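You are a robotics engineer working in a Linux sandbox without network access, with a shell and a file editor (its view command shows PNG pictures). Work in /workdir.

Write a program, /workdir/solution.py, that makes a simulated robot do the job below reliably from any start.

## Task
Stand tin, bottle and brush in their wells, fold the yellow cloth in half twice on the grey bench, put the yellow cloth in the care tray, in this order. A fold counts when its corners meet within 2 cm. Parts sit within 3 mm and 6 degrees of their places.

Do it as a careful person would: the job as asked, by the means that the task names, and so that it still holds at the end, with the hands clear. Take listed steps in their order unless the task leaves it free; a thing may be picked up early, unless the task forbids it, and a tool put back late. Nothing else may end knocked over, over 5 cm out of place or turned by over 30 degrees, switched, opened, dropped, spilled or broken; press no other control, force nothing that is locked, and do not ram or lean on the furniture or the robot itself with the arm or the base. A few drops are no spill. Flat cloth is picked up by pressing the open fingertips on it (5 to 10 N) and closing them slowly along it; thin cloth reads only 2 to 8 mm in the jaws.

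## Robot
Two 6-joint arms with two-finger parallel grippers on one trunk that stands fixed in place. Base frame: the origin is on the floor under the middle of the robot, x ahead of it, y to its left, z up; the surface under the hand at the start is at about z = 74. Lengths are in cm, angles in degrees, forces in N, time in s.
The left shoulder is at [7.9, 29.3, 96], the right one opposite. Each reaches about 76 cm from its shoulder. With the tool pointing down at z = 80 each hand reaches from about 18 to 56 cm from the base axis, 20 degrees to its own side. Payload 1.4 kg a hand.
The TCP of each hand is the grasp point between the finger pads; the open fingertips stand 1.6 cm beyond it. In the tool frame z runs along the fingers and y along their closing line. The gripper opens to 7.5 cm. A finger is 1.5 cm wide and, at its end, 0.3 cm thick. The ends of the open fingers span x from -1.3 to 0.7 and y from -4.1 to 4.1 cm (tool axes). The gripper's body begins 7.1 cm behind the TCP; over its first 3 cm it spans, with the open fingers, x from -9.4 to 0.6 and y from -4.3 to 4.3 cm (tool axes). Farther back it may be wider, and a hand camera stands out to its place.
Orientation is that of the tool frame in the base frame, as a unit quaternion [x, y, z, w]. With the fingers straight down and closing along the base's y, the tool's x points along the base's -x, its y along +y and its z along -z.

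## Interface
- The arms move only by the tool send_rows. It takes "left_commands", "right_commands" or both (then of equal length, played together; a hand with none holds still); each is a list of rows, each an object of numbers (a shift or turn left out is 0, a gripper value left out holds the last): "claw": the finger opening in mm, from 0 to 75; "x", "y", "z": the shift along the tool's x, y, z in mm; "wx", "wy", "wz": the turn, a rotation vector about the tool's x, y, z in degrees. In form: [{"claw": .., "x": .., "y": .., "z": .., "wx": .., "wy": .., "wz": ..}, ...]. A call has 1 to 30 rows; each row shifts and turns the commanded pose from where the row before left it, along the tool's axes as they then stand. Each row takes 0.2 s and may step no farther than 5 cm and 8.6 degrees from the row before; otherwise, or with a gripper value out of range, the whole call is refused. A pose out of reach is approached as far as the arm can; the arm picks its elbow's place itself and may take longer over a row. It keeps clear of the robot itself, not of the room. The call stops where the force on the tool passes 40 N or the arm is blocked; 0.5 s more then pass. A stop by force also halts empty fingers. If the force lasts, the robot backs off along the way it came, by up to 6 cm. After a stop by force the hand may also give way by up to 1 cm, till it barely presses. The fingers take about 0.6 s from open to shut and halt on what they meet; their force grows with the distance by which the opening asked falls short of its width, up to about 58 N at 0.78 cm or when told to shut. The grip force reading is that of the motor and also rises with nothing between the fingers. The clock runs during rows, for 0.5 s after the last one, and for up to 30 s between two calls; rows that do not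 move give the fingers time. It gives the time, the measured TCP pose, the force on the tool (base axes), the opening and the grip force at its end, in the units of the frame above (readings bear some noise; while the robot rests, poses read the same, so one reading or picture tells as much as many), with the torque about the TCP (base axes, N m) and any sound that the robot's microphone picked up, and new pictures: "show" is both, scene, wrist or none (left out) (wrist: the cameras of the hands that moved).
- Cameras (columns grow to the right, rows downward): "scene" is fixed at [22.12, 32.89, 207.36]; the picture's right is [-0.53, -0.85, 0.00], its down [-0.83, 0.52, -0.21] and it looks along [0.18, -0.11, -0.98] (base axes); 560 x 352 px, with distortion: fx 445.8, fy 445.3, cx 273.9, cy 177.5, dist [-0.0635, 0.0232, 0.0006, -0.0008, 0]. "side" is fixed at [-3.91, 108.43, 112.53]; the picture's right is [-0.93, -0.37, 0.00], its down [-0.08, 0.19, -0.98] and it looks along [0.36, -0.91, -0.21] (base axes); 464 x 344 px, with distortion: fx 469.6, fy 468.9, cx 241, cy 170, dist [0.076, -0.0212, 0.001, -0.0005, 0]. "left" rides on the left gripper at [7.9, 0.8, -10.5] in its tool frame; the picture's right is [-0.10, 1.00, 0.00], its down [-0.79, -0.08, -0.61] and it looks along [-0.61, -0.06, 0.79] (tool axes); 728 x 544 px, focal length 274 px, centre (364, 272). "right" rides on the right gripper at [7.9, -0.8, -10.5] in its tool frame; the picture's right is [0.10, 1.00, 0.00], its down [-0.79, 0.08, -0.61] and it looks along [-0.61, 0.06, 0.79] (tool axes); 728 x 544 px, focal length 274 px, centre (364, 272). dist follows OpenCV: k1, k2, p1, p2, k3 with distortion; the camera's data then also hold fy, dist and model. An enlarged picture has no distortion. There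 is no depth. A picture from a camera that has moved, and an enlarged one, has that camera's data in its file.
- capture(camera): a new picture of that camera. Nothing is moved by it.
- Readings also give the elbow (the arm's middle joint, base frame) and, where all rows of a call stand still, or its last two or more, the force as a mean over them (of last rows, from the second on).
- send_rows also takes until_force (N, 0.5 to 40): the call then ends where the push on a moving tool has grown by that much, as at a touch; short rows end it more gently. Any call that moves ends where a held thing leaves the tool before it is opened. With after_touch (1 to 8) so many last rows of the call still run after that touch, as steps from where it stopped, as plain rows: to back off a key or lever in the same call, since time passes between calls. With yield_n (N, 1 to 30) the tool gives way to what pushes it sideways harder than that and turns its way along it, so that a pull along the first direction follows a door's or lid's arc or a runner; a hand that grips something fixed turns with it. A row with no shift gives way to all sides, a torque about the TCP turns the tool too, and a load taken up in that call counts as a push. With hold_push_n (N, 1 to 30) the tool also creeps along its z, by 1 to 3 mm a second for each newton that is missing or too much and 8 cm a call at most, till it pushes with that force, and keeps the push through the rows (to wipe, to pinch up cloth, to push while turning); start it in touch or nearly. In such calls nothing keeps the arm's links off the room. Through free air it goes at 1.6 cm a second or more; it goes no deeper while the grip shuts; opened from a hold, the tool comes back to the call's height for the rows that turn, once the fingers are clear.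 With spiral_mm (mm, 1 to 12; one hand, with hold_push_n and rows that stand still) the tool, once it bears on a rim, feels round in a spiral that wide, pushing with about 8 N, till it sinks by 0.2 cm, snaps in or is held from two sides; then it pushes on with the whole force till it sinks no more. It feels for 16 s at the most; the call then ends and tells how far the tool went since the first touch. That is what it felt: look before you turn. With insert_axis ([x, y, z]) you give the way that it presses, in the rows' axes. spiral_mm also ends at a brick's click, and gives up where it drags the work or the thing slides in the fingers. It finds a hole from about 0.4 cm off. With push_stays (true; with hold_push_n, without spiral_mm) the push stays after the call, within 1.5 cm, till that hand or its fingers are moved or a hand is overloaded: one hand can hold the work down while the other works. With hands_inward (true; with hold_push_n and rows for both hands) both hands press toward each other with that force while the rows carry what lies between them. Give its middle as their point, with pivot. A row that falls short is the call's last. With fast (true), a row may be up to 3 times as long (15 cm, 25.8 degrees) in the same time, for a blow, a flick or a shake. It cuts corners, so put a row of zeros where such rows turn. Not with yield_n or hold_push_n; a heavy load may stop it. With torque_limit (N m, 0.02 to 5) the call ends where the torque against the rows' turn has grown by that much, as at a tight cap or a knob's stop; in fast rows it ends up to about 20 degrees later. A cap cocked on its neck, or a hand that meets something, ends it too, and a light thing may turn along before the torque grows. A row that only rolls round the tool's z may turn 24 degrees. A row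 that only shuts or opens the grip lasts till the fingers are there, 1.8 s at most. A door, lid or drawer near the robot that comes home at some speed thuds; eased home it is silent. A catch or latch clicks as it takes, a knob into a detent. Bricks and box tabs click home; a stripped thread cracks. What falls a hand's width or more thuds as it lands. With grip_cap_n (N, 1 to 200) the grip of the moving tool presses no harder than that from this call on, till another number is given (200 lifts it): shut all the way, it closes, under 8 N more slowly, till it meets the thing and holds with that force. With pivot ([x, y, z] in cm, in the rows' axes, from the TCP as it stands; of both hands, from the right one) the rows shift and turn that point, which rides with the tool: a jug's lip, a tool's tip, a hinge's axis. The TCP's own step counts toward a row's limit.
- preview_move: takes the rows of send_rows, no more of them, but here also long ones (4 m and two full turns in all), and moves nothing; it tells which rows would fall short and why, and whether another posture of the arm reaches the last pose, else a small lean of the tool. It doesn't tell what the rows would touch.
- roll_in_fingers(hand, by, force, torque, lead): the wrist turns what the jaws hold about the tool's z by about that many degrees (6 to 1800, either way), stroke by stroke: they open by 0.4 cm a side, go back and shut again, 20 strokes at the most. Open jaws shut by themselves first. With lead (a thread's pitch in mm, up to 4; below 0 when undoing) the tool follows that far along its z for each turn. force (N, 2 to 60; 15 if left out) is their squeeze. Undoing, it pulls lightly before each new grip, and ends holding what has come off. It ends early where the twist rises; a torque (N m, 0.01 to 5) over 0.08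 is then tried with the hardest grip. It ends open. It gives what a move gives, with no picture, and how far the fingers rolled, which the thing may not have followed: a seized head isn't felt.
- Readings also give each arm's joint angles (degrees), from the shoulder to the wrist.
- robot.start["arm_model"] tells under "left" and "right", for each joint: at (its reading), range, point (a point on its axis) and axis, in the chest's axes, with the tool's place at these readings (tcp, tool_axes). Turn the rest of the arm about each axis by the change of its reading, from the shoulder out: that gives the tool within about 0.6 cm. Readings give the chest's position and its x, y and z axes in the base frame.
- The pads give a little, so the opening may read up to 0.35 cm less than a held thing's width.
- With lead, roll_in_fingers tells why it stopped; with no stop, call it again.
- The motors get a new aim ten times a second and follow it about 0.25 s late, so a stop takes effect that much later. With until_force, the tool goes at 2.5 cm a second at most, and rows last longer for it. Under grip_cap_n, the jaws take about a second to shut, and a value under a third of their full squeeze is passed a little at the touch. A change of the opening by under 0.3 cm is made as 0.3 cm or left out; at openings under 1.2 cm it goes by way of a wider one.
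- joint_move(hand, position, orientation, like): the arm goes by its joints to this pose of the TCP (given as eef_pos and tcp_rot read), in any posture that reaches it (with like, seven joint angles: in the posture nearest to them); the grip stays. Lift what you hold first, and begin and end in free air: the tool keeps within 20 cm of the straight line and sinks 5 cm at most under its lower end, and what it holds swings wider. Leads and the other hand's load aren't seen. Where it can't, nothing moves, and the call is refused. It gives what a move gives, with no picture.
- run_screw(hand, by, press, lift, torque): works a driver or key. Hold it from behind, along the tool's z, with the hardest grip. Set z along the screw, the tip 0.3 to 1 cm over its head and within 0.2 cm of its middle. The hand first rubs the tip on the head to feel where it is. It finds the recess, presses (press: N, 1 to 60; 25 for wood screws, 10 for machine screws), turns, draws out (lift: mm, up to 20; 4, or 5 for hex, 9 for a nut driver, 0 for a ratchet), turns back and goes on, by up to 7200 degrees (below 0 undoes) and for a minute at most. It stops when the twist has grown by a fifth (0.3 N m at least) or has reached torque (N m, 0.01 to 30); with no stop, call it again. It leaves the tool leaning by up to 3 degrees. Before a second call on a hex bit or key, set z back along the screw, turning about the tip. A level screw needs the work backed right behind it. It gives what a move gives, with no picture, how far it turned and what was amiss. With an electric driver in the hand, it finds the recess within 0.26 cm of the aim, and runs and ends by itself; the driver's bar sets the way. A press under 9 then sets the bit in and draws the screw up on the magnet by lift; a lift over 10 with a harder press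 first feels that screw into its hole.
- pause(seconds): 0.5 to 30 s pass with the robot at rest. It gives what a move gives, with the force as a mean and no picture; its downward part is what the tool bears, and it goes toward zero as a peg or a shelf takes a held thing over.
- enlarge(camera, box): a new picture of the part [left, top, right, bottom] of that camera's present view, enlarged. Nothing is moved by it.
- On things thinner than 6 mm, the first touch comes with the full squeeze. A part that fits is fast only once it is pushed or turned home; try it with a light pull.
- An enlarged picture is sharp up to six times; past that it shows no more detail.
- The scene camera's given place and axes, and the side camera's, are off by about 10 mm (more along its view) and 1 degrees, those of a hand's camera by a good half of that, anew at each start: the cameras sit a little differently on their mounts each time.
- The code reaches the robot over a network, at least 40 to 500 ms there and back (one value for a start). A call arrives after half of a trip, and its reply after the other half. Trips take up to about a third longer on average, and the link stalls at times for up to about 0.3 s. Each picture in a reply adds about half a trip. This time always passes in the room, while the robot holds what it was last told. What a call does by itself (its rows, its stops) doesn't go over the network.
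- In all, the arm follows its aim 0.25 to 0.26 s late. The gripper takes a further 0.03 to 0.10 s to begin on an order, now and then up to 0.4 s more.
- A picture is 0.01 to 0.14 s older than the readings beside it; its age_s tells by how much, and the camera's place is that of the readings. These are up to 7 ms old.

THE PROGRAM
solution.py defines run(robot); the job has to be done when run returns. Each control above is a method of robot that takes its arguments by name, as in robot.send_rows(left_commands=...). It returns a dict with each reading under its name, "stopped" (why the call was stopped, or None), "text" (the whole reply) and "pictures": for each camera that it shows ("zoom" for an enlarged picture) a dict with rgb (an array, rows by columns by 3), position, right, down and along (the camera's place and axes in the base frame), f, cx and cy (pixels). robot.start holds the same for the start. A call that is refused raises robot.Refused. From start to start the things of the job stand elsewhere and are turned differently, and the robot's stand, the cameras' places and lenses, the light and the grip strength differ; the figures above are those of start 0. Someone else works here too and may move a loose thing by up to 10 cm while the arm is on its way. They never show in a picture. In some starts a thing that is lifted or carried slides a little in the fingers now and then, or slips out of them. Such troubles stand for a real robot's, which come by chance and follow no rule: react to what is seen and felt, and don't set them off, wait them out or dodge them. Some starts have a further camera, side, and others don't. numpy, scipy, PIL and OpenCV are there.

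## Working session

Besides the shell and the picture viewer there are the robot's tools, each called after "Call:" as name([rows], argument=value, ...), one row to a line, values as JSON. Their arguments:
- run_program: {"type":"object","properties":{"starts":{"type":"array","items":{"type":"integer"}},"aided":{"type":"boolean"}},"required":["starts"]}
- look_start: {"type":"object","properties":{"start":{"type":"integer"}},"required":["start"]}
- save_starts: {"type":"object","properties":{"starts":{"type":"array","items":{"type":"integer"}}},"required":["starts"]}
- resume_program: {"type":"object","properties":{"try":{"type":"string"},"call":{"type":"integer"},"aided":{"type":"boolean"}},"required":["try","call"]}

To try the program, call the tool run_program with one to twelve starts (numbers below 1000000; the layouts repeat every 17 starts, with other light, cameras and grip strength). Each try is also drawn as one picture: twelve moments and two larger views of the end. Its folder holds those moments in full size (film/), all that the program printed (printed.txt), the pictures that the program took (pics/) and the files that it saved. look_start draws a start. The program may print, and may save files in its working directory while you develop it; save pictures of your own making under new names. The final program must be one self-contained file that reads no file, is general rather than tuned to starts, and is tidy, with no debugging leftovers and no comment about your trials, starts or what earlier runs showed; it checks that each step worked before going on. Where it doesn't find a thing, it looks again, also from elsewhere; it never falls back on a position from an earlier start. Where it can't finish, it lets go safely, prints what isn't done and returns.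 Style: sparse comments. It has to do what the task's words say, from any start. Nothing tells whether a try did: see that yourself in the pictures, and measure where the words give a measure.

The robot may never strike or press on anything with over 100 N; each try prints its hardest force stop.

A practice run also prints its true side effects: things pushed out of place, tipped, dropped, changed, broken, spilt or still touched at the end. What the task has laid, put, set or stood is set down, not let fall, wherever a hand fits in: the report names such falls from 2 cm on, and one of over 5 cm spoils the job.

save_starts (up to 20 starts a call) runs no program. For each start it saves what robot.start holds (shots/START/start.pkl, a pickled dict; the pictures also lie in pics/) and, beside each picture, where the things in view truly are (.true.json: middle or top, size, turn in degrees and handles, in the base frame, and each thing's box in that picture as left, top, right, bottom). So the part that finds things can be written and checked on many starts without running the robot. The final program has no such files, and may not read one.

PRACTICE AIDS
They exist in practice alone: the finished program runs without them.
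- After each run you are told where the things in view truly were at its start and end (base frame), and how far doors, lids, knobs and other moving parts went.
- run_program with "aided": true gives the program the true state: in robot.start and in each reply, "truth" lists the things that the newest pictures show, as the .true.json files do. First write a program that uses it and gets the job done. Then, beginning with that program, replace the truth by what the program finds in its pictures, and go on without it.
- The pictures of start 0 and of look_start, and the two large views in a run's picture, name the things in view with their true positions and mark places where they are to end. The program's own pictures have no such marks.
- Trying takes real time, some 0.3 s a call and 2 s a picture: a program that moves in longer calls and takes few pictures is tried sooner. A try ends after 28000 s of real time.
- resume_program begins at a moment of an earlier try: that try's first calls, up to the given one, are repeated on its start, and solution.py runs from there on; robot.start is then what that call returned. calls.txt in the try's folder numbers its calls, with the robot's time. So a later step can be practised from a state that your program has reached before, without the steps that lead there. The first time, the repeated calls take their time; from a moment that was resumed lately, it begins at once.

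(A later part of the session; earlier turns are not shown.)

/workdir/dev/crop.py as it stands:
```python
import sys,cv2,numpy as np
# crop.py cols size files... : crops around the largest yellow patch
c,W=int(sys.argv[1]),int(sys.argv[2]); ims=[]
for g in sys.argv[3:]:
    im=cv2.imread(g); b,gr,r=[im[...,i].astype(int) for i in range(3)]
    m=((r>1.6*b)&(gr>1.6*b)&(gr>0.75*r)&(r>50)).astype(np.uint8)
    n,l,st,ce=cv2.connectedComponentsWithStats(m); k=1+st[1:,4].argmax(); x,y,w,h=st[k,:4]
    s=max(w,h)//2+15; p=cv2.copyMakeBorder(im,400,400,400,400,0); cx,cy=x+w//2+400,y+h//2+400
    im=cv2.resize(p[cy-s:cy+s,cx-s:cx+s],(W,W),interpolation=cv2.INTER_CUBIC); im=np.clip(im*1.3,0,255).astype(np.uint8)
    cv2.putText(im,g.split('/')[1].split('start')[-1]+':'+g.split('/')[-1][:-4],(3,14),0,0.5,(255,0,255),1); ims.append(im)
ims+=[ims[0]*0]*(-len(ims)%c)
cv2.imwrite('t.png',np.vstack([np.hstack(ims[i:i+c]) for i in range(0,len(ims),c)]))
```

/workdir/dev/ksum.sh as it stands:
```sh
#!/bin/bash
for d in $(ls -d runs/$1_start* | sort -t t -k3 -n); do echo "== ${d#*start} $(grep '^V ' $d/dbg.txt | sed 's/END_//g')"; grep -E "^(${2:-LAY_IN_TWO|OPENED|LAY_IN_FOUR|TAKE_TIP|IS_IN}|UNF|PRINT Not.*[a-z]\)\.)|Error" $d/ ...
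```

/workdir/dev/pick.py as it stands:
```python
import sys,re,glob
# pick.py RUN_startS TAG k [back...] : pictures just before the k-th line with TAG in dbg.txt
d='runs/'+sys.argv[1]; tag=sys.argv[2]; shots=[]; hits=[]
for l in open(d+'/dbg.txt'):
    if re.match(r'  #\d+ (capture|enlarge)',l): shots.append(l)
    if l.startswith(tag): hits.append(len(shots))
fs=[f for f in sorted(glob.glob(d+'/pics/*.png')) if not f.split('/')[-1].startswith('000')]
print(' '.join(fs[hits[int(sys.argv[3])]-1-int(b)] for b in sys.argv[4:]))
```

```bash
cd /workdir; for r in 044 045 046 047 048 049 050; do d=$(ls -d runs/${r}_start* | head -1); echo "#### $r"; grep -h -E "^TIP_DEPTH|^CREASE|^STACK" $d/solution.py | head -3; done; awk '/^def lay_in_tray/,/^def is_in_tray/' runs/049_start0/solution.py; for r in 047 048 049; do dev/ksum.sh $r "LAY_IN_FOUR|FOLD_AGAIN|IS_IN|LAY_IN_TRAY|END" | cut -c1-110 | head -50; done
```

```text
#### 044
CREASE_DEPTH, TOW_HEIGHT = 3.4, 5.0
#### 045
CREASE_DEPTH, TOW_HEIGHT = 3.4, 5.0
#### 046
CREASE_DEPTH, TOW_HEIGHT = 3.4, 5.0
#### 047
CREASE_DEPTH, TOW_HEIGHT = 3.4, 5.0
#### 048
CREASE_DEPTH, TOW_HEIGHT = 3.4, 5.0
#### 049
CREASE_DEPTH, TOW_HEIGHT = 3.4, 5.0
#### 050
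CREASE_DEPTH, TOW_HEIGHT = 3.4, 5.0
def lay_in_tray(rig, stack):
    """Tows the stack by its crease over the tray's rim, and lays it down in the bay."""
    arm = rig.right
    park(rig, rig.left)
    for attempt in range(3):
        stack = see_sheet(rig, arm, stack.middle, stack.length, stack.width, ahead=bearing(stack.far))
        if take_edge(rig, arm, stack.corners[1], stack.far, -stack.right, 5.0, CREASE_DEPTH, THICK, 9):
            break
    else:
        raise Unfinished("the folded cloth could not be picked up")
    way = -rig.tray[:3, 1]
    rotation = turn([0, 0, bearing(way) - bearing(stack.right)]) @ arm.pose[:3, :3]
    end = apply(rig.tray, [CLOTH_BAY[0] - 1.8, CLOTH_BAY[1], TRAY_FLOOR]) + (stack.length / 2 - 1.8) * way
    rig.move({arm: [raised(arm, shifted(arm.pose, stack.right), TOW_HEIGHT + 0.5)]}, step=1.2, rest=0)
    path = [(15, TOW_HEIGHT), (4, 5), (1.5, 3.5), (0, 1.8)]
    if TOW_HEIGHT > 14:
        path = [(23, TOW_HEIGHT), (23, 14.5), (17, 12), (10, 8)] + path[1:]
    rig.move({arm: [carried(arm, rotation, end - back * way + height * UP) for back, height in path]}, step=1.2)
    rig.settle([arm], 0.2, 1.0, 2)
    rig.grip([arm], [1.5, 3, 4, 4])
    rig.move({arm: [raised(arm, shifted(arm.pose, 0.5 * way), 14)]}, step=1.2)


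def is_in_tray(rig):
def lay_in_tray(rig, stack):
    if CARRY == 'crease': rig.final = -LEFT; return _lt(rig, stack)
    arm = rig.right; park(rig, rig.left); rig.final = -AHEAD
    stack = see_sheet(rig, arm, stack.middle, stack.length, stack.width, ahead=bearing(stack.far))
    if not take_edge(rig, arm, stack.corners[0], stack.right, stack.far, EDGE_INSET, 5.0, 0.5, 12, -1): raise Unfinished('no grip')
    start, rotation = on_bench(tip_of(arm.pose)), pointing(bearing(-stack.right), 15)
    rig.move({arm: [carried(arm, rotation, start + out * stack.far + h * UP) for out, h in ((2, 9), (5, 15), (5, 19))]}, step=1.2)
    LOG('LIFTED', stack_now('side'))
    way = -rig.tray[:3, 1]; rotation = pointing(bearing(way) + 90)
    end = apply(rig.tray, [CLOTH_BAY[0] + 7 - EDGE_INSET, CLOTH_BAY[1], TRAY_FLOOR]) - (8 - 3.3) * way
    rig.move({arm: [carried(arm, rotation, end + 11.5 * way + 18 * UP)]}, step=1.5, rest=4)
    rig.move({arm: [carried(arm, rotation, end + out * way + h * UP) for out, h in ((11, 13), (7, 10), (3, 6.5), (0.5, 3.2), (0, 2.3))]}, step=1.0)
    rig.settle([arm], 0.2, 1.0, 2)
    let_cloth_go(rig, {arm: way}, 4.5); peek(rig, arm)
def stack_now(shot): return mx(TC(shot))
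== 0 V LOW=1.8 HEM={'left': 5.0, 'right': 2.0} INSET=4.5 THICK=0.2 TOW_HEIGHT=5 PIN=False
FOUR hT 1.0 -0.7 0.0 hB 0.3 0.5 0.2 fT 0.6 1.7 0.0 max 2.4 dir -88
TRAY hT 2.0 -1.3 0.0 hB 1.0 -0.3 0.1 fT 0.5 1.6 0.0 max 3.3 at -7.0 12.7 0.7
END tin -24.8 25.4 -0.6 0 bottle -13.3 2.8 -0.6 0 brush -14.2 4.2 -0.6 0 -43 tray 0.0 0.0 hT 2.0 -1.3 0.0 hB 1
== 1 V LOW=3.0 HEM={'left': 5.0, 'right': 2.8} INSET=4.5 THICK=0.2 TOW_HEIGHT=9 PIN=False
FOUR hT 1.6 -1.5 1.0 hB 2.8 -1.1 1.1 fT 1.9 0.2 0.0 max 3.2 dir -95
TRAY hT 3.5 -2.7 0.0 hB 2.3 -1.7 0.8 fT 2.1 0.1 0.0 max 4.4 at -5.6 13.4 0.9
END tin -24.5 25.7 -0.6 0 bottle -15.2 -1.1 -0.6 0 brush -13.2 1.6 -0.6 0 -88 tray 0.0 0.0 hT 3.5 -2.7 0.0 hB 
== 2 V LOW=3.0 HEM={'left': 4.2, 'right': 3.4} INSET=4.5 THICK=0.2 TOW_HEIGHT=16 PIN=True
FOUR hT 0.2 -0.6 -0.1 hB -0.0 0.9 0.0 fT 0.6 -0.2 -0.2 max 1.6 dir -85
TRAY hT 0.1 0.2 0.2 hB 0.1 1.3 0.0 fT 0.1 0.6 -0.2 max 1.3 at -7.3 13.6 1.0
END tin -22.3 23.8 -0.6 0 bottle -14.7 -0.9 -0.6 0 brush -13.6 8.5 -0.6 0 60 tray 0.0 0.0 hT 0.1 0.2 0.2 hB 0.
== 3 V LOW=4.0 HEM={'left': 5.5, 'right': 3.8} INSET=4.5 THICK=0.2 TOW_HEIGHT=5 PIN=True
FOUR hT -0.2 -0.2 0.1 hB 0.1 1.3 0.0 fT 0.2 -0.3 -0.2 max 1.6 dir -89
TRAY hT 0.9 -1.5 -0.3 hB 0.3 1.0 0.1 fT 0.2 -0.2 -0.1 max 2.6 at -7.6 12.6 0.9
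END tin -26.1 19.2 -0.6 0 bottle -10.9 2.1 -0.6 0 brush -14.4 3.0 -0.6 0 -36 tray 0.0 0.0 hT 0.9 -1.5 -0.3 hB 
== 4 V LOW=1.8 HEM={'left': 5.0, 'right': 2.0} INSET=6 THICK=0.2 TOW_HEIGHT=9 PIN=True
FOUR hT 0.8 -1.4 0.0 hB 0.1 -0.2 0.1 fT 0.1 1.6 0.0 max 3.1 dir -90
TRAY hT 2.4 -2.6 0.0 hB 0.6 -0.4 0.1 fT 0.1 1.6 0.1 max 4.8 at -3.7 15.0 0.8
END tin -23.4 23.0 -0.6 0 bottle -11.1 1.5 -0.6 0 brush -13.2 6.2 -0.6 0 -46 tray 0.0 0.0 hT 2.4 -2.6 0.0 hB 0
== 5 V LOW=3.0 HEM={'left': 5.0, 'right': 2.8} INSET=6 THICK=0.2 TOW_HEIGHT=16 PIN=True
FOUR hT 0.7 -1.2 0.2 hB 0.4 -0.5 0.0 fT 0.3 1.8 0.0 max 3.0 dir -86
TRAY hT 1.1 -1.5 -0.1 hB 0.4 -0.3 0.4 fT 1.1 1.4 -0.1 max 2.9 at -5.8 13.8 0.8
END tin -23.9 18.4 -0.6 0 bottle -12.6 -1.2 -0.6 0 brush -13.5 1.7 -0.6 0 -43 tray 0.0 0.0 hT 1.1 -1.5 -0.1 hB
== 6 V LOW=3.0 HEM={'left': 4.2, 'right': 3.4} INSET=6 THICK=0.2 TOW_HEIGHT=5 PIN=False
FOUR hT -1.5 2.8 0.7 hB -2.2 2.8 -0.2 fT 0.7 -0.7 -0.2 max 4.5 dir -93
TRAY hT -1.2 0.6 0.3 hB -1.6 1.4 -0.1 fT 0.4 -0.4 -0.1 max 2.7 at -7.2 12.1 0.8
END tin -22.9 19.5 -0.6 0 bottle -12.5 0.2 -0.6 0 brush -14.4 3.1 -0.6 0 -24 tray 0.0 0.0 hT -1.2 0.6 0.3 hB -
== 7 V LOW=4.0 HEM={'left': 5.5, 'right': 3.8} INSET=6 THICK=0.2 TOW_HEIGHT=9 PIN=False
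FOUR hT 0.4 -0.1 1.1 hB 0.4 0.9 0.2 fT 1.8 0.7 0.0 max 2.0 dir -95
TRAY hT 0.6 -0.4 0.3 hB 0.7 0.7 0.5 fT 1.7 0.5 0.0 max 1.8 at -5.7 13.8 0.9
END tin -23.6 18.2 -0.6 0 bottle -14.3 1.3 -0.6 0 brush -14.4 3.5 -0.6 0 39 tray 0.0 0.0 hT 0.6 -0.4 0.3 hB 0.
== 8 V LOW=1.8 HEM={'left': 5.0, 'right': 2.0} INSET=6 THICK=0.2 TOW_HEIGHT=16 PIN=False
FOUR hT 0.7 0.7 0.2 hB 4.4 5.1 0.1 fT 1.2 -0.8 0.0 max 6.7 dir -94
TRAY hT -0.3 0.2 0.1 hB 3.8 6.0 0.1 fT 0.5 0.5 -0.1 max 7.1 at -4.7 12.3 0.8
END tin -24.3 21.5 -0.6 0 bottle -11.6 0.1 -0.6 0 brush -15.8 2.9 -0.6 0 83 tray 0.0 0.0 hT -0.3 0.2 0.1 hB 3.
== 9 V LOW=3.0 HEM={'left': 5.0, 'right': 2.8} INSET=6 THICK=0.2 TOW_HEIGHT=5 PIN=False
FOUR hT -0.6 0.4 0.1 hB -0.6 2.2 -0.2 fT 0.2 0.1 -0.2 max 2.3 dir -89
TRAY hT 0.2 -0.2 0.0 hB -0.9 2.0 0.1 fT 0.0 -0.1 -0.2 max 2.5 at -7.6 12.2 0.9
END tin -25.4 23.0 -0.6 0 bottle -15.2 2.5 -0.6 0 brush -13.2 6.2 -0.6 0 57 tray 0.0 0.0 hT 0.2 -0.2 0.0 hB -0
== 10 V LOW=3.0 HEM={'left': 4.2, 'right': 3.4} INSET=6 THICK=0.2 TOW_HEIGHT=9 PIN=True
FOUR hT -1.3 0.1 0.1 hB -1.9 1.9 -0.1 fT 0.2 -0.0 -0.1 max 2.9 dir -84
TRAY hT 1.1 -0.9 -0.2 hB -1.6 1.3 0.1 fT 0.3 -0.0 -0.2 max 3.5 at -6.7 14.0 0.8
END tin -26.0 18.6 -0.6 0 bottle -14.6 1.0 -0.6 0 brush -14.6 2.5 -0.6 0 -25 tray 0.0 0.0 hT 1.1 -0.9 -0.2 hB 
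== 11 V LOW=4.0 HEM={'left': 5.5, 'right': 3.8} INSET=6 THICK=0.2 TOW_HEIGHT=16 PIN=True
FOUR hT 0.3 -0.3 -0.2 hB -0.0 1.0 0.1 fT 0.2 -0.0 -0.2 max 1.4 dir -87
TRAY hT 1.7 -2.5 -0.2 hB -0.2 0.7 0.1 fT -0.6 1.3 -0.2 max 4.5 at -5.6 13.3 0.8
END tin -25.0 13.6 -0.6 0 bottle -14.0 0.0 -0.6 0 brush -13.6 2.9 -0.6 0 52 tray 0.0 0.0 hT 1.7 -2.5 -0.2 hB -
== 0 V ASIDE=0.1 INSET=4.5 TOW_HEIGHT=5 BPAT=0
FOUR hT 4.2 -2.8 0.6 hB 3.2 -1.2 -0.1 fT 5.7 10.5 -0.1 max 13.4 dir -96
PRINT Not done fold the cloth a second time put the cloth in the tray the cloth was not seen lying as it shoul
END tin -24.8 25.4 -0.6 0 bottle -13.3 2.8 -0.6 0 brush -14.2 4.2 -0.6 0 -43 tray 0.0 0.0 hT 3.9 -3.2 0.6 hB 3
== 1 V ASIDE=0.7 INSET=4.5 TOW_HEIGHT=16 BPAT=0
FOUR hT -0.7 -1.2 0.0 hB 1.9 -1.2 0.0 fT 3.2 -1.0 0.0 max 3.9 dir -97
TRAY hT 1.0 -1.6 -0.1 hB 2.8 -1.7 0.0 fT 3.5 -1.5 -0.1 max 3.8 at -5.4 14.5 0.8
TRAY hT 1.0 -1.4 0.0 hB 2.7 -1.8 0.1 fT 3.4 -1.6 0.0 max 3.8 at -4.2 15.0 0.7
END tin -25.7 24.6 -0.6 0 bottle -15.3 -2.2 -0.6 0 brush -13.6 0.6 -0.6 0 -86 tray 0.6 0.4 hT 1.0 -1.4 0.0 hB 
== 2 V ASIDE=1.2 INSET=4.5 TOW_HEIGHT=5 BPAT=0
FOUR hT 9.4 -11.3 1.7 hB 16.4 4.8 1.7 fT 9.3 -11.2 0.7 max 17.5 dir -90
PRINT Not done fold the cloth a second time put the cloth in the tray the cloth was not seen lying as it shoul
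END tin -22.3 23.8 -0.6 0 bottle -14.7 -0.9 -0.6 0 brush -13.6 8.5 -0.6 0 60 tray 0.0 0.0 hT 9.4 -11.3 1.7 hB 
== 3 V ASIDE=0.1 INSET=5.0 TOW_HEIGHT=16 BPAT=0
FOUR hT 1.2 -1.7 0.4 hB 0.8 -0.2 0.2 fT 0.4 1.6 0.0 max 3.4 dir -87
TRAY hT 4.0 -3.7 -0.2 hB 1.0 -1.1 0.1 fT 0.4 0.9 -0.2 max 5.8 at -7.1 13.2 0.8
TRAY hT 3.4 -4.4 -0.7 hB 0.7 -1.6 -0.4 fT 0.3 0.3 -0.6 max 5.6 at -6.0 13.6 1.0
END tin -26.2 19.4 -0.6 0 bottle -11.0 2.3 -0.6 0 brush -14.5 3.2 -0.6 0 -36 tray 0.1 -0.2 hT 3.4 -4.4 -0.7 hB
== 4 V ASIDE=0.7 INSET=5.0 TOW_HEIGHT=5 BPAT=0
FOUR hT 7.7 -7.1 0.0 hB 16.1 9.1 1.4 fT 7.5 -5.8 0.0 max 18.5 dir -90
PRINT Not done fold the cloth a second time put the cloth in the tray the cloth was not seen lying as it shoul
END tin -23.4 23.0 -0.6 0 bottle -11.1 1.5 -0.6 0 brush -13.2 6.2 -0.6 0 -46 tray 0.0 0.0 hT 7.7 -7.1 0.0 hB 1
== 5 V ASIDE=1.2 INSET=5.0 TOW_HEIGHT=16 BPAT=0
PRINT Not done fold the cloth a second time put the cloth in the tray the strips free end would not lie flat.
END tin -23.9 18.4 -0.6 0 bottle -12.6 -1.2 -0.6 0 brush -13.5 1.7 -0.6 0 -43 tray 0.0 0.0 hT 0.8 3.2 -0.1 hB 
== 6 V ASIDE=0.1 INSET=4.5 TOW_HEIGHT=5 BPAT=1.5
FOUR hT -1.4 0.8 -0.2 hB -0.9 2.8 -0.2 fT 0.6 -0.5 -0.2 max 3.6 dir -86
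TRAY hT 0.3 -0.3 0.0 hB -0.6 2.0 0.1 fT -0.1 -0.3 -0.2 max 2.5 at -8.0 12.5 0.9
TRAY hT 0.6 -0.7 -0.1 hB -0.7 2.1 0.1 fT -0.1 -0.2 -0.1 max 3.1 at -8.2 11.9 0.9
END tin -23.0 19.8 -0.6 0 bottle -12.6 0.5 -0.6 0 brush -14.5 3.4 -0.6 0 -24 tray 0.1 -0.3 hT 0.6 -0.7 -0.1 hB
== 7 V ASIDE=0.7 INSET=4.5 TOW_HEIGHT=16 BPAT=1.5
FOUR hT 1.7 -1.0 0.4 hB 0.6 0.8 0.2 fT 1.9 -0.8 0.1 max 2.1 dir -96
TRAY hT 0.4 -0.7 -0.3 hB 0.1 1.2 -0.1 fT 1.6 -0.5 -0.2 max 2.3 at -4.6 15.0 0.8
TRAY hT 0.1 -0.8 -0.4 hB -0.1 1.0 -0.3 fT 1.4 -0.7 -0.3 max 2.3 at -4.1 14.7 0.9
END tin -23.9 18.0 -0.6 0 bottle -14.3 1.1 -0.6 0 brush -14.5 3.3 -0.6 0 40 tray 0.2 -0.1 hT 0.1 -0.8 -0.4 hB 
== 8 V ASIDE=1.2 INSET=4.5 TOW_HEIGHT=5 BPAT=1.5
FOUR hT 8.4 -13.3 1.0 hB 16.2 3.8 1.3 fT 8.6 -13.0 0.9 max 18.8 dir -87
PRINT Not done fold the cloth a second time put the cloth in the tray the cloth was not seen lying as it shoul
END tin -24.3 21.5 -0.6 0 bottle -11.6 0.1 -0.6 0 brush -15.8 2.9 -0.6 0 83 tray 0.0 0.0 hT 9.2 -12.7 1.0 hB 1
== 9 V ASIDE=0.1 INSET=5.0 TOW_HEIGHT=16 BPAT=1.5
FOUR hT -0.9 0.6 -0.1 hB -0.9 2.3 -0.1 fT 0.4 -0.3 -0.1 max 2.9 dir -88
TRAY hT 0.5 -1.5 -0.2 hB -1.2 2.6 0.1 fT 1.1 -1.9 -0.2 max 5.0 at -3.9 15.4 0.8
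TRAY hT 0.2 -1.6 -0.3 hB -1.4 2.5 0.0 fT 0.8 -2.1 -0.3 max 5.1 at -3.1 15.4 0.8
END tin -26.2 22.7 -0.6 0 bottle -15.6 2.2 -0.6 0 brush -13.8 5.9 -0.6 0 58 tray 0.6 0.0 hT 0.2 -1.6 -0.3 hB -
== 10 V ASIDE=0.7 INSET=5.0 TOW_HEIGHT=5 BPAT=1.5
FOUR hT 0.5 -0.6 0.2 hB 0.8 0.5 0.2 fT 1.2 1.7 0.0 max 2.4 dir -89
TRAY hT 3.3 -3.0 0.0 hB 1.1 1.0 0.3 fT 1.1 1.8 0.0 max 5.3 at -5.6 13.3 0.8
TRAY hT 3.2 -3.2 0.0 hB 1.0 0.7 0.3 fT 1.0 1.4 0.0 max 5.1 at -5.3 13.2 0.8
END tin -26.3 18.5 -0.6 0 bottle -14.5 0.9 -0.6 0 brush -14.7 2.4 -0.6 0 -24 tray 0.2 -0.2 hT 3.2 -3.2 0.0 hB 
== 11 V ASIDE=1.2 INSET=5.0 TOW_HEIGHT=16 BPAT=1.5
== 0 V TURN=90 CARRY=edge EDGE_INSET=5
PRINT Not done fold the cloth once fold the cloth a second time put the cloth in the tray the cloth was not fo
END tin -24.8 25.4 -0.6 0 bottle -13.3 2.8 -0.6 0 brush -14.2 4.2 -0.6 0 -43 tray 0.0 0.0 hT -28.9 -19.8 0.0 h
== 1 V TURN=-90 CARRY=edge EDGE_INSET=5
PRINT Not done fold the cloth once fold the cloth a second time put the cloth in the tray the cloth could not 
END tin -24.5 25.7 -0.6 0 bottle -15.2 -1.1 -0.6 0 brush -13.2 1.6 -0.6 0 -88 tray 0.0 0.0 hT -21.4 -27.3 0.0 
== 2 V TURN=180 CARRY=edge EDGE_INSET=5
PRINT Not done fold the cloth once fold the cloth a second time put the cloth in the tray the cloth could not 
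END tin -22.3 23.8 -0.6 0 bottle -14.7 -0.9 -0.6 0 brush -13.6 8.5 -0.6 0 60 tray 0.0 0.0 hT -31.8 -24.9 0.4 h
== 3 V TURN=90 CARRY=crease EDGE_INSET=5
FOUR hT 0.9 -0.1 0.8 hB 0.5 0.7 0.4 fT 0.1 -0.6 0.0 max 1.4 dir -92
TRAY hT 2.1 0.3 0.5 hB 0.1 0.5 0.8 fT -0.1 -0.6 -0.1 max 2.5 at -7.9 13.2 1.2
END tin -26.1 19.2 -0.6 0 bottle -10.9 2.1 -0.6 0 brush -14.4 3.0 -0.6 0 -36 tray 0.0 0.0 hT 2.1 0.3 0.5 hB 0.
== 4 V TURN=-90 CARRY=edge EDGE_INSET=7
PRINT Not done fold the cloth once fold the cloth a second time put the cloth in the tray the cloth could not 
END tin -23.4 23.0 -0.6 0 bottle -11.1 1.5 -0.6 0 brush -13.2 6.2 -0.6 0 -46 tray 0.0 0.0 hT -23.4 -28.6 0.0 h
== 5 V TURN=90 CARRY=edge EDGE_INSET=7
PRINT Not done fold the cloth once fold the cloth a second time put the cloth in the tray the cloth could not 
END tin -23.9 18.4 -0.6 0 bottle -12.6 -1.2 -0.6 0 brush -13.5 1.7 -0.6 0 -43 tray 0.0 0.0 hT -29.6 -22.6 0.0 
== 6 V TURN=-90 CARRY=edge EDGE_INSET=7
PRINT Not done fold the cloth once fold the cloth a second time put the cloth in the tray the cloth could not 
END tin -22.9 19.5 -0.6 0 bottle -12.5 0.2 -0.6 0 brush -14.4 3.1 -0.6 0 -24 tray 0.0 0.0 hT -22.1 -28.5 0.2 h
== 7 V TURN=90 CARRY=crease EDGE_INSET=7
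FOUR hT 1.0 -0.3 0.7 hB 0.8 0.1 0.8 fT 0.9 -1.1 0.1 max 1.4 dir -89
TRAY hT 1.0 -0.3 0.7 hB 0.5 0.1 0.8 fT 0.9 -1.3 0.1 max 1.6 at -7.0 13.3 1.2
END tin -23.6 18.2 -0.6 0 bottle -14.3 1.3 -0.6 0 brush -14.4 3.5 -0.6 0 39 tray 0.0 0.0 hT 1.0 -0.3 0.7 hB 0.
== 8 V TURN=-90 CARRY=edge EDGE_INSET=5
PRINT Not done fold the cloth once fold the cloth a second time put the cloth in the tray the cloth could not 
END tin -24.3 21.5 -0.6 0 bottle -11.6 0.1 -0.6 0 brush -15.8 2.9 -0.6 0 83 tray 0.0 0.0 hT -23.6 -27.6 0.2 hB
== 9 V TURN=180 CARRY=edge EDGE_INSET=5
FOUR hT -0.5 1.7 -0.2 hB 0.4 -1.7 1.0 fT -0.9 -0.6 -0.2 max 3.7 dir -93
TRAY hT 10.7 2.0 0.7 hB 0.2 0.1 0.2 fT -1.5 2.2 0.0 max 12.2 at 3.4 14.5 0.9
END tin -25.4 23.0 -0.6 0 bottle -15.2 2.5 -0.6 0 brush -13.2 6.2 -0.6 0 57 tray 0.0 0.0 hT 2.0 -10.7 0.7 hB 0
== 10 V TURN=90 CARRY=edge EDGE_INSET=5
PRINT Not done fold the cloth once fold the cloth a second time put the cloth in the tray the cloth was not fo
END tin -26.0 18.6 -0.6 0 bottle -14.6 1.0 -0.6 0 brush -14.6 2.5 -0.6 0 -25 tray 0.0 0.0 hT -23.0 -32.7 0.0 h
== 11 V TURN=-90 CARRY=crease EDGE_INSET=5
PRINT Not done fold the cloth once fold the cloth a second time put the cloth in the tray the cloth could not 
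END tin -24.2 14.8 -0.6 0 bottle -14.0 0.0 -0.6 0 brush -13.6 2.9 -0.6 0 52 tray 0.0 0.0 hT -23.0 -29.0 0.0 hB
```

```bash
cd /workdir; for r in 069 070; do dev/ksum.sh $r "TURN_STACK|TAKE_TIP|IS_IN" | cut -c1-110 ; done
```

```text
== 17 V STROKES=(1.5,) IRON=4 TIP_DEPTH=4.5
TURN_STACK LT 0.2 0.2 0.1 RT 0.1 1.1 0.6 RB 1.8 -1.1 2.3 max 3.3
TIP 0.45 LT 0.2 0.2 0.1 RT -0.1 1.1 0.6 RB 1.9 -0.7 2.4 max 3.2
TRAY None LT 0.7 0.1 0.1 RT 0.7 0.2 0.6 RB 1.5 -1.2 2.3 max 3.0 at -7.9 12.2 1.5
== 18 V STROKES=(6.0, 1.5) IRON=4 TIP_DEPTH=4.5
TURN_STACK LT -0.8 0.3 0.1 RT -0.8 -0.3 2.1 RB -1.1 -2.4 2.2 max 3.4
TIP 0.4 LT -0.8 0.2 0.1 RT -0.7 -0.3 2.1 RB -0.9 -2.4 2.3 max 3.4
TRAY None LT -0.2 0.4 0.1 RT 0.2 0.3 1.8 RB 0.1 -2.0 1.9 max 3.0 at -8.1 13.7 1.7
== 19 V STROKES=(3.3,) IRON=4 TIP_DEPTH=4.5
TURN_STACK LT 0.1 0.2 0.2 RT -0.0 0.1 0.4 RB -0.5 -1.8 2.2 max 2.9
TIP 0.39 LT -0.0 0.2 0.2 RT -0.1 0.2 0.3 RB -0.9 -1.5 2.1 max 2.7
TRAY None LT 0.4 -0.1 0.2 RT 0.3 -0.4 0.3 RB -0.3 -1.9 2.1 max 2.8 at -5.5 15.7 1.3
== 20 V STROKES=(1.5,) IRON=9 TIP_DEPTH=4.5
TURN_STACK LT -0.7 0.3 0.1 RT -1.8 -1.0 1.9 RB -1.7 -2.2 1.9 max 3.4
PRINT Not done put the cloth in the tray the cloth was not seen lying as it should.
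== 21 V STROKES=(6.0, 1.5) IRON=9 TIP_DEPTH=4.5
TURN_STACK LT -0.9 0.4 0.0 RT -0.2 0.6 1.8 RB -0.4 -1.2 2.2 max 2.8
TIP 0.39 LT -0.9 0.5 0.0 RT -0.1 0.7 1.8 RB -0.5 -1.2 2.2 max 2.8
TRAY None LT -0.6 0.4 0.1 RT 0.6 0.4 1.8 RB -0.0 -1.9 2.2 max 3.2 at -4.8 16.1 1.7
== 22 V STROKES=(3.3,) IRON=9 TIP_DEPTH=4.5
TURN_STACK LT -1.0 0.2 0.1 RT -1.7 -0.0 0.7 RB -1.8 -2.0 1.9 max 3.3
TIP 0.29 LT -1.0 0.1 0.1 RT -1.7 -0.2 0.7 RB -1.6 -2.2 2.0 max 3.4
TRAY None LT -0.5 0.1 0.1 RT -0.8 -0.5 0.8 RB -0.5 -2.6 1.8 max 3.2 at -9.0 12.0 1.4
== 23 V STROKES=(1.5,) IRON=4 TIP_DEPTH=3.8
TURN_STACK LT -0.2 -0.1 0.1 RT -0.1 -0.6 1.8 RB -0.9 -1.5 2.0 max 2.7
TIP 0.36 LT -0.2 -0.1 0.2 RT -0.0 -0.6 1.8 RB -0.7 -1.6 2.0 max 2.7
TRAY None LT -0.0 -0.5 0.2 RT 0.3 -1.0 1.6 RB -0.3 -1.9 1.8 max 2.6 at -9.2 11.0 1.6
== 24 V STROKES=(6.0, 1.5) IRON=4 TIP_DEPTH=3.8
TURN_STACK LT 0.7 0.1 0.2 RT 0.2 0.6 0.9 RB -0.6 -0.9 1.9 max 2.4
TIP 0.25 LT 0.6 0.2 0.2 RT 0.1 0.7 1.0 RB -0.6 -0.9 1.9 max 2.4
TRAY None LT 1.0 0.3 0.2 RT 0.8 0.0 0.9 RB 0.0 -1.2 1.7 max 2.3 at -8.8 12.9 1.4
== 26 V STROKES=(3.3,) IRON=4 TIP_DEPTH=3.8
TURN_STACK LT -0.2 0.4 0.1 RT -0.5 1.2 0.6 RB 0.1 -0.7 1.9 max 2.4
TIP 0.46 LT -0.2 0.4 0.1 RT -0.4 1.1 0.7 RB 0.3 -1.0 1.9 max 2.5
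TRAY None LT -0.2 0.6 0.2 RT 0.1 0.9 0.9 RB 0.7 -1.4 1.8 max 2.7 at -7.6 14.0 1.4
== 29 V STROKES=(1.5,) IRON=9 TIP_DEPTH=3.8
TURN_STACK LT -0.2 0.1 0.1 RT -0.4 -1.1 2.1 RB -1.1 -2.1 2.3 max 3.3
TIP 0.35 LT -0.1 0.1 0.1 RT -0.2 -1.1 2.1 RB -0.7 -2.1 2.2 max 3.1
TRAY None LT -0.1 0.1 0.2 RT 0.2 -0.6 1.6 RB -0.3 -2.2 1.6 max 2.7 at -7.3 13.3 1.5
== 31 V STROKES=(6.0, 1.5) IRON=9 TIP_DEPTH=3.8
TURN_STACK LT -0.8 0.0 0.0 RT -0.5 -0.8 2.1 RB -0.8 -2.1 1.9 max 2.9
TIP 0.36 LT -0.8 -0.1 0.0 RT -0.3 -0.7 2.0 RB -0.5 -2.2 1.9 max 2.9
TRAY None LT -0.6 0.3 0.1 RT 0.1 -0.2 1.7 RB -0.4 -1.9 1.9 max 2.8 at -7.7 13.6 1.6
== 33 V STROKES=(3.3,) IRON=9 TIP_DEPTH=3.8
TURN_STACK LT -0.0 0.8 0.2 RT -0.1 0.9 0.5 RB -0.5 -0.8 2.0 max 2.5
TIP 0.36 LT -0.0 0.8 0.2 RT -0.2 0.9 0.5 RB -0.5 -0.8 2.1 max 2.5
TRAY None LT -0.1 0.7 0.2 RT 0.1 0.1 0.6 RB 0.0 -0.8 1.6 max 2.1 at -8.3 11.9 1.3
== 17 V INSET=5.4 STROKES=(0, 2.5)
TURN_STACK LT -0.4 0.1 0.2 RT 0.4 1.7 0.5 RB 0.2 1.4 0.8 max 1.8
TIP 0.45 LT -0.4 0.1 0.2 RT 0.2 1.6 0.5 RB 0.2 1.3 0.8 max 1.7
TRAY None LT -0.2 0.0 0.2 RT 0.5 1.2 0.6 RB 0.6 1.0 1.0 max 1.5 at -9.0 12.0 1.1
== 18 V INSET=7.5 STROKES=(0, 2.5)
TURN_STACK LT -0.5 0.1 0.2 RT 0.5 2.1 0.5 RB -0.1 1.1 0.8 max 2.3
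TIP 0.32 LT -0.5 0.1 0.2 RT 0.6 2.1 0.6 RB 0.1 0.9 0.8 max 2.3
TRAY None LT -0.3 0.4 0.1 RT 1.3 2.1 0.9 RB 0.9 0.9 0.9 max 2.6 at -7.6 15.3 1.2
== 19 V INSET=9.7 STROKES=(0, 2.5)
PRINT Not done fold the cloth a second time put the cloth in the tray the cloth was not seen lying as it shoul
== 20 V INSET=5.4 STROKES=(2.5,)
TURN_STACK LT -0.5 0.1 0.2 RT -0.3 1.6 0.9 RB -0.4 0.8 1.0 max 1.9
TIP False 3.81 LT -0.4 0.1 0.2 RT -0.1 1.6 0.9 RB -0.2 0.8 1.0 max 1.8
TIP 0.24 LT -0.4 0.0 0.2 RT -0.4 1.6 0.9 RB -0.5 0.8 1.0 max 1.9
TRAY None LT -0.5 0.1 0.2 RT -0.7 1.5 0.9 RB -1.0 0.4 1.2 max 1.9 at -9.3 12.3 1.3
== 21 V INSET=7.5 STROKES=(2.5,)
TURN_STACK LT 0.0 0.4 0.1 RT -0.6 1.3 0.5 RB -0.5 0.8 0.6 max 1.5
TIP 0.36 LT 0.1 0.4 0.1 RT -0.2 1.3 0.9 RB 0.2 0.5 0.9 max 1.6
TRAY None LT 0.3 0.5 0.1 RT 0.4 0.7 0.8 RB 0.6 -0.1 0.9 max 1.1 at -4.5 16.0 1.2
== 22 V INSET=9.7 STROKES=(2.5,)
PRINT Not done fold the cloth a second time put the cloth in the tray the cloth could not be folded a second t
== 23 V INSET=5.4 STROKES=(0, 2.5)
TURN_STACK LT 0.1 -0.0 0.2 RT 0.7 0.2 0.8 RB 0.4 -0.9 1.2 max 1.6
TIP 0.44 LT 0.1 0.1 0.1 RT 1.4 0.3 0.7 RB 1.4 -1.0 1.1 max 2.0
TRAY None LT 0.4 -0.1 0.2 RT 1.8 0.1 0.7 RB 2.4 -1.0 1.2 max 2.9 at -7.4 12.8 1.2
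== 24 V INSET=7.5 STROKES=(0, 2.5)
TURN_STACK LT 0.2 0.0 0.2 RT -0.2 0.8 0.4 RB -0.5 0.4 0.7 max 0.9
TIP 0.35 LT 0.3 0.0 0.2 RT -0.1 0.9 0.5 RB -0.4 0.4 0.8 max 1.0
TRAY None LT 0.8 0.1 0.2 RT 0.6 0.2 0.5 RB 0.4 -0.2 0.8 max 0.9 at -8.3 13.9 1.1
== 26 V INSET=9.7 STROKES=(0, 2.5)
PRINT Not done fold the cloth a second time put the cloth in the tray the cloth could not be folded a second t
== 29 V INSET=5.4 STROKES=(2.5,)
TURN_STACK LT -0.6 0.4 0.2 RT -1.0 2.0 0.5 RB -1.0 0.6 0.8 max 2.3
TIP 0.35 LT -0.5 0.4 0.1 RT -0.8 2.0 0.4 RB -0.9 0.5 0.8 max 2.2
TRAY None LT -0.3 0.3 0.2 RT -0.2 1.8 0.7 RB -0.6 0.3 1.0 max 1.9 at -4.6 14.9 1.2
== 31 V INSET=7.5 STROKES=(2.5,)
TURN_STACK LT -1.1 -0.3 0.0 RT -0.5 1.6 0.5 RB -0.7 0.8 1.0 max 2.1
TIP 0.32 LT -1.2 -0.1 0.0 RT 0.0 1.6 0.5 RB 0.0 0.4 1.0 max 2.1
TRAY None LT -0.7 0.2 0.0 RT 0.7 1.5 0.6 RB 0.5 0.5 0.9 max 2.0 at -3.6 16.3 1.1
== 33 V INSET=9.7 STROKES=(2.5,)
PRINT Not done fold the cloth a second time put the cloth in the tray the cloth could not be folded a second t
```

```bash
cd /workdir; F=""; for s in $(seq 102 113); do F="$F $(python3 dev/pick.py 075_start$s FOLD_AGAIN 0 0)"; done; python3 dev/crop.py 6 320 $F; cp t.png t1.png;  F=""; for s in $(seq 102 113); do F="$F $(python3 dev/pick.py 075_start$s FOLD_OVER 0 0)"; done; python3 dev/crop.py 6 320 $F; python3 -c "
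import cv2,numpy as np
cv2.imwrite('t.png',np.vstack([cv2.imread('t1.png'),cv2.imread('t.png')]))"
```

```text
(no output)
```

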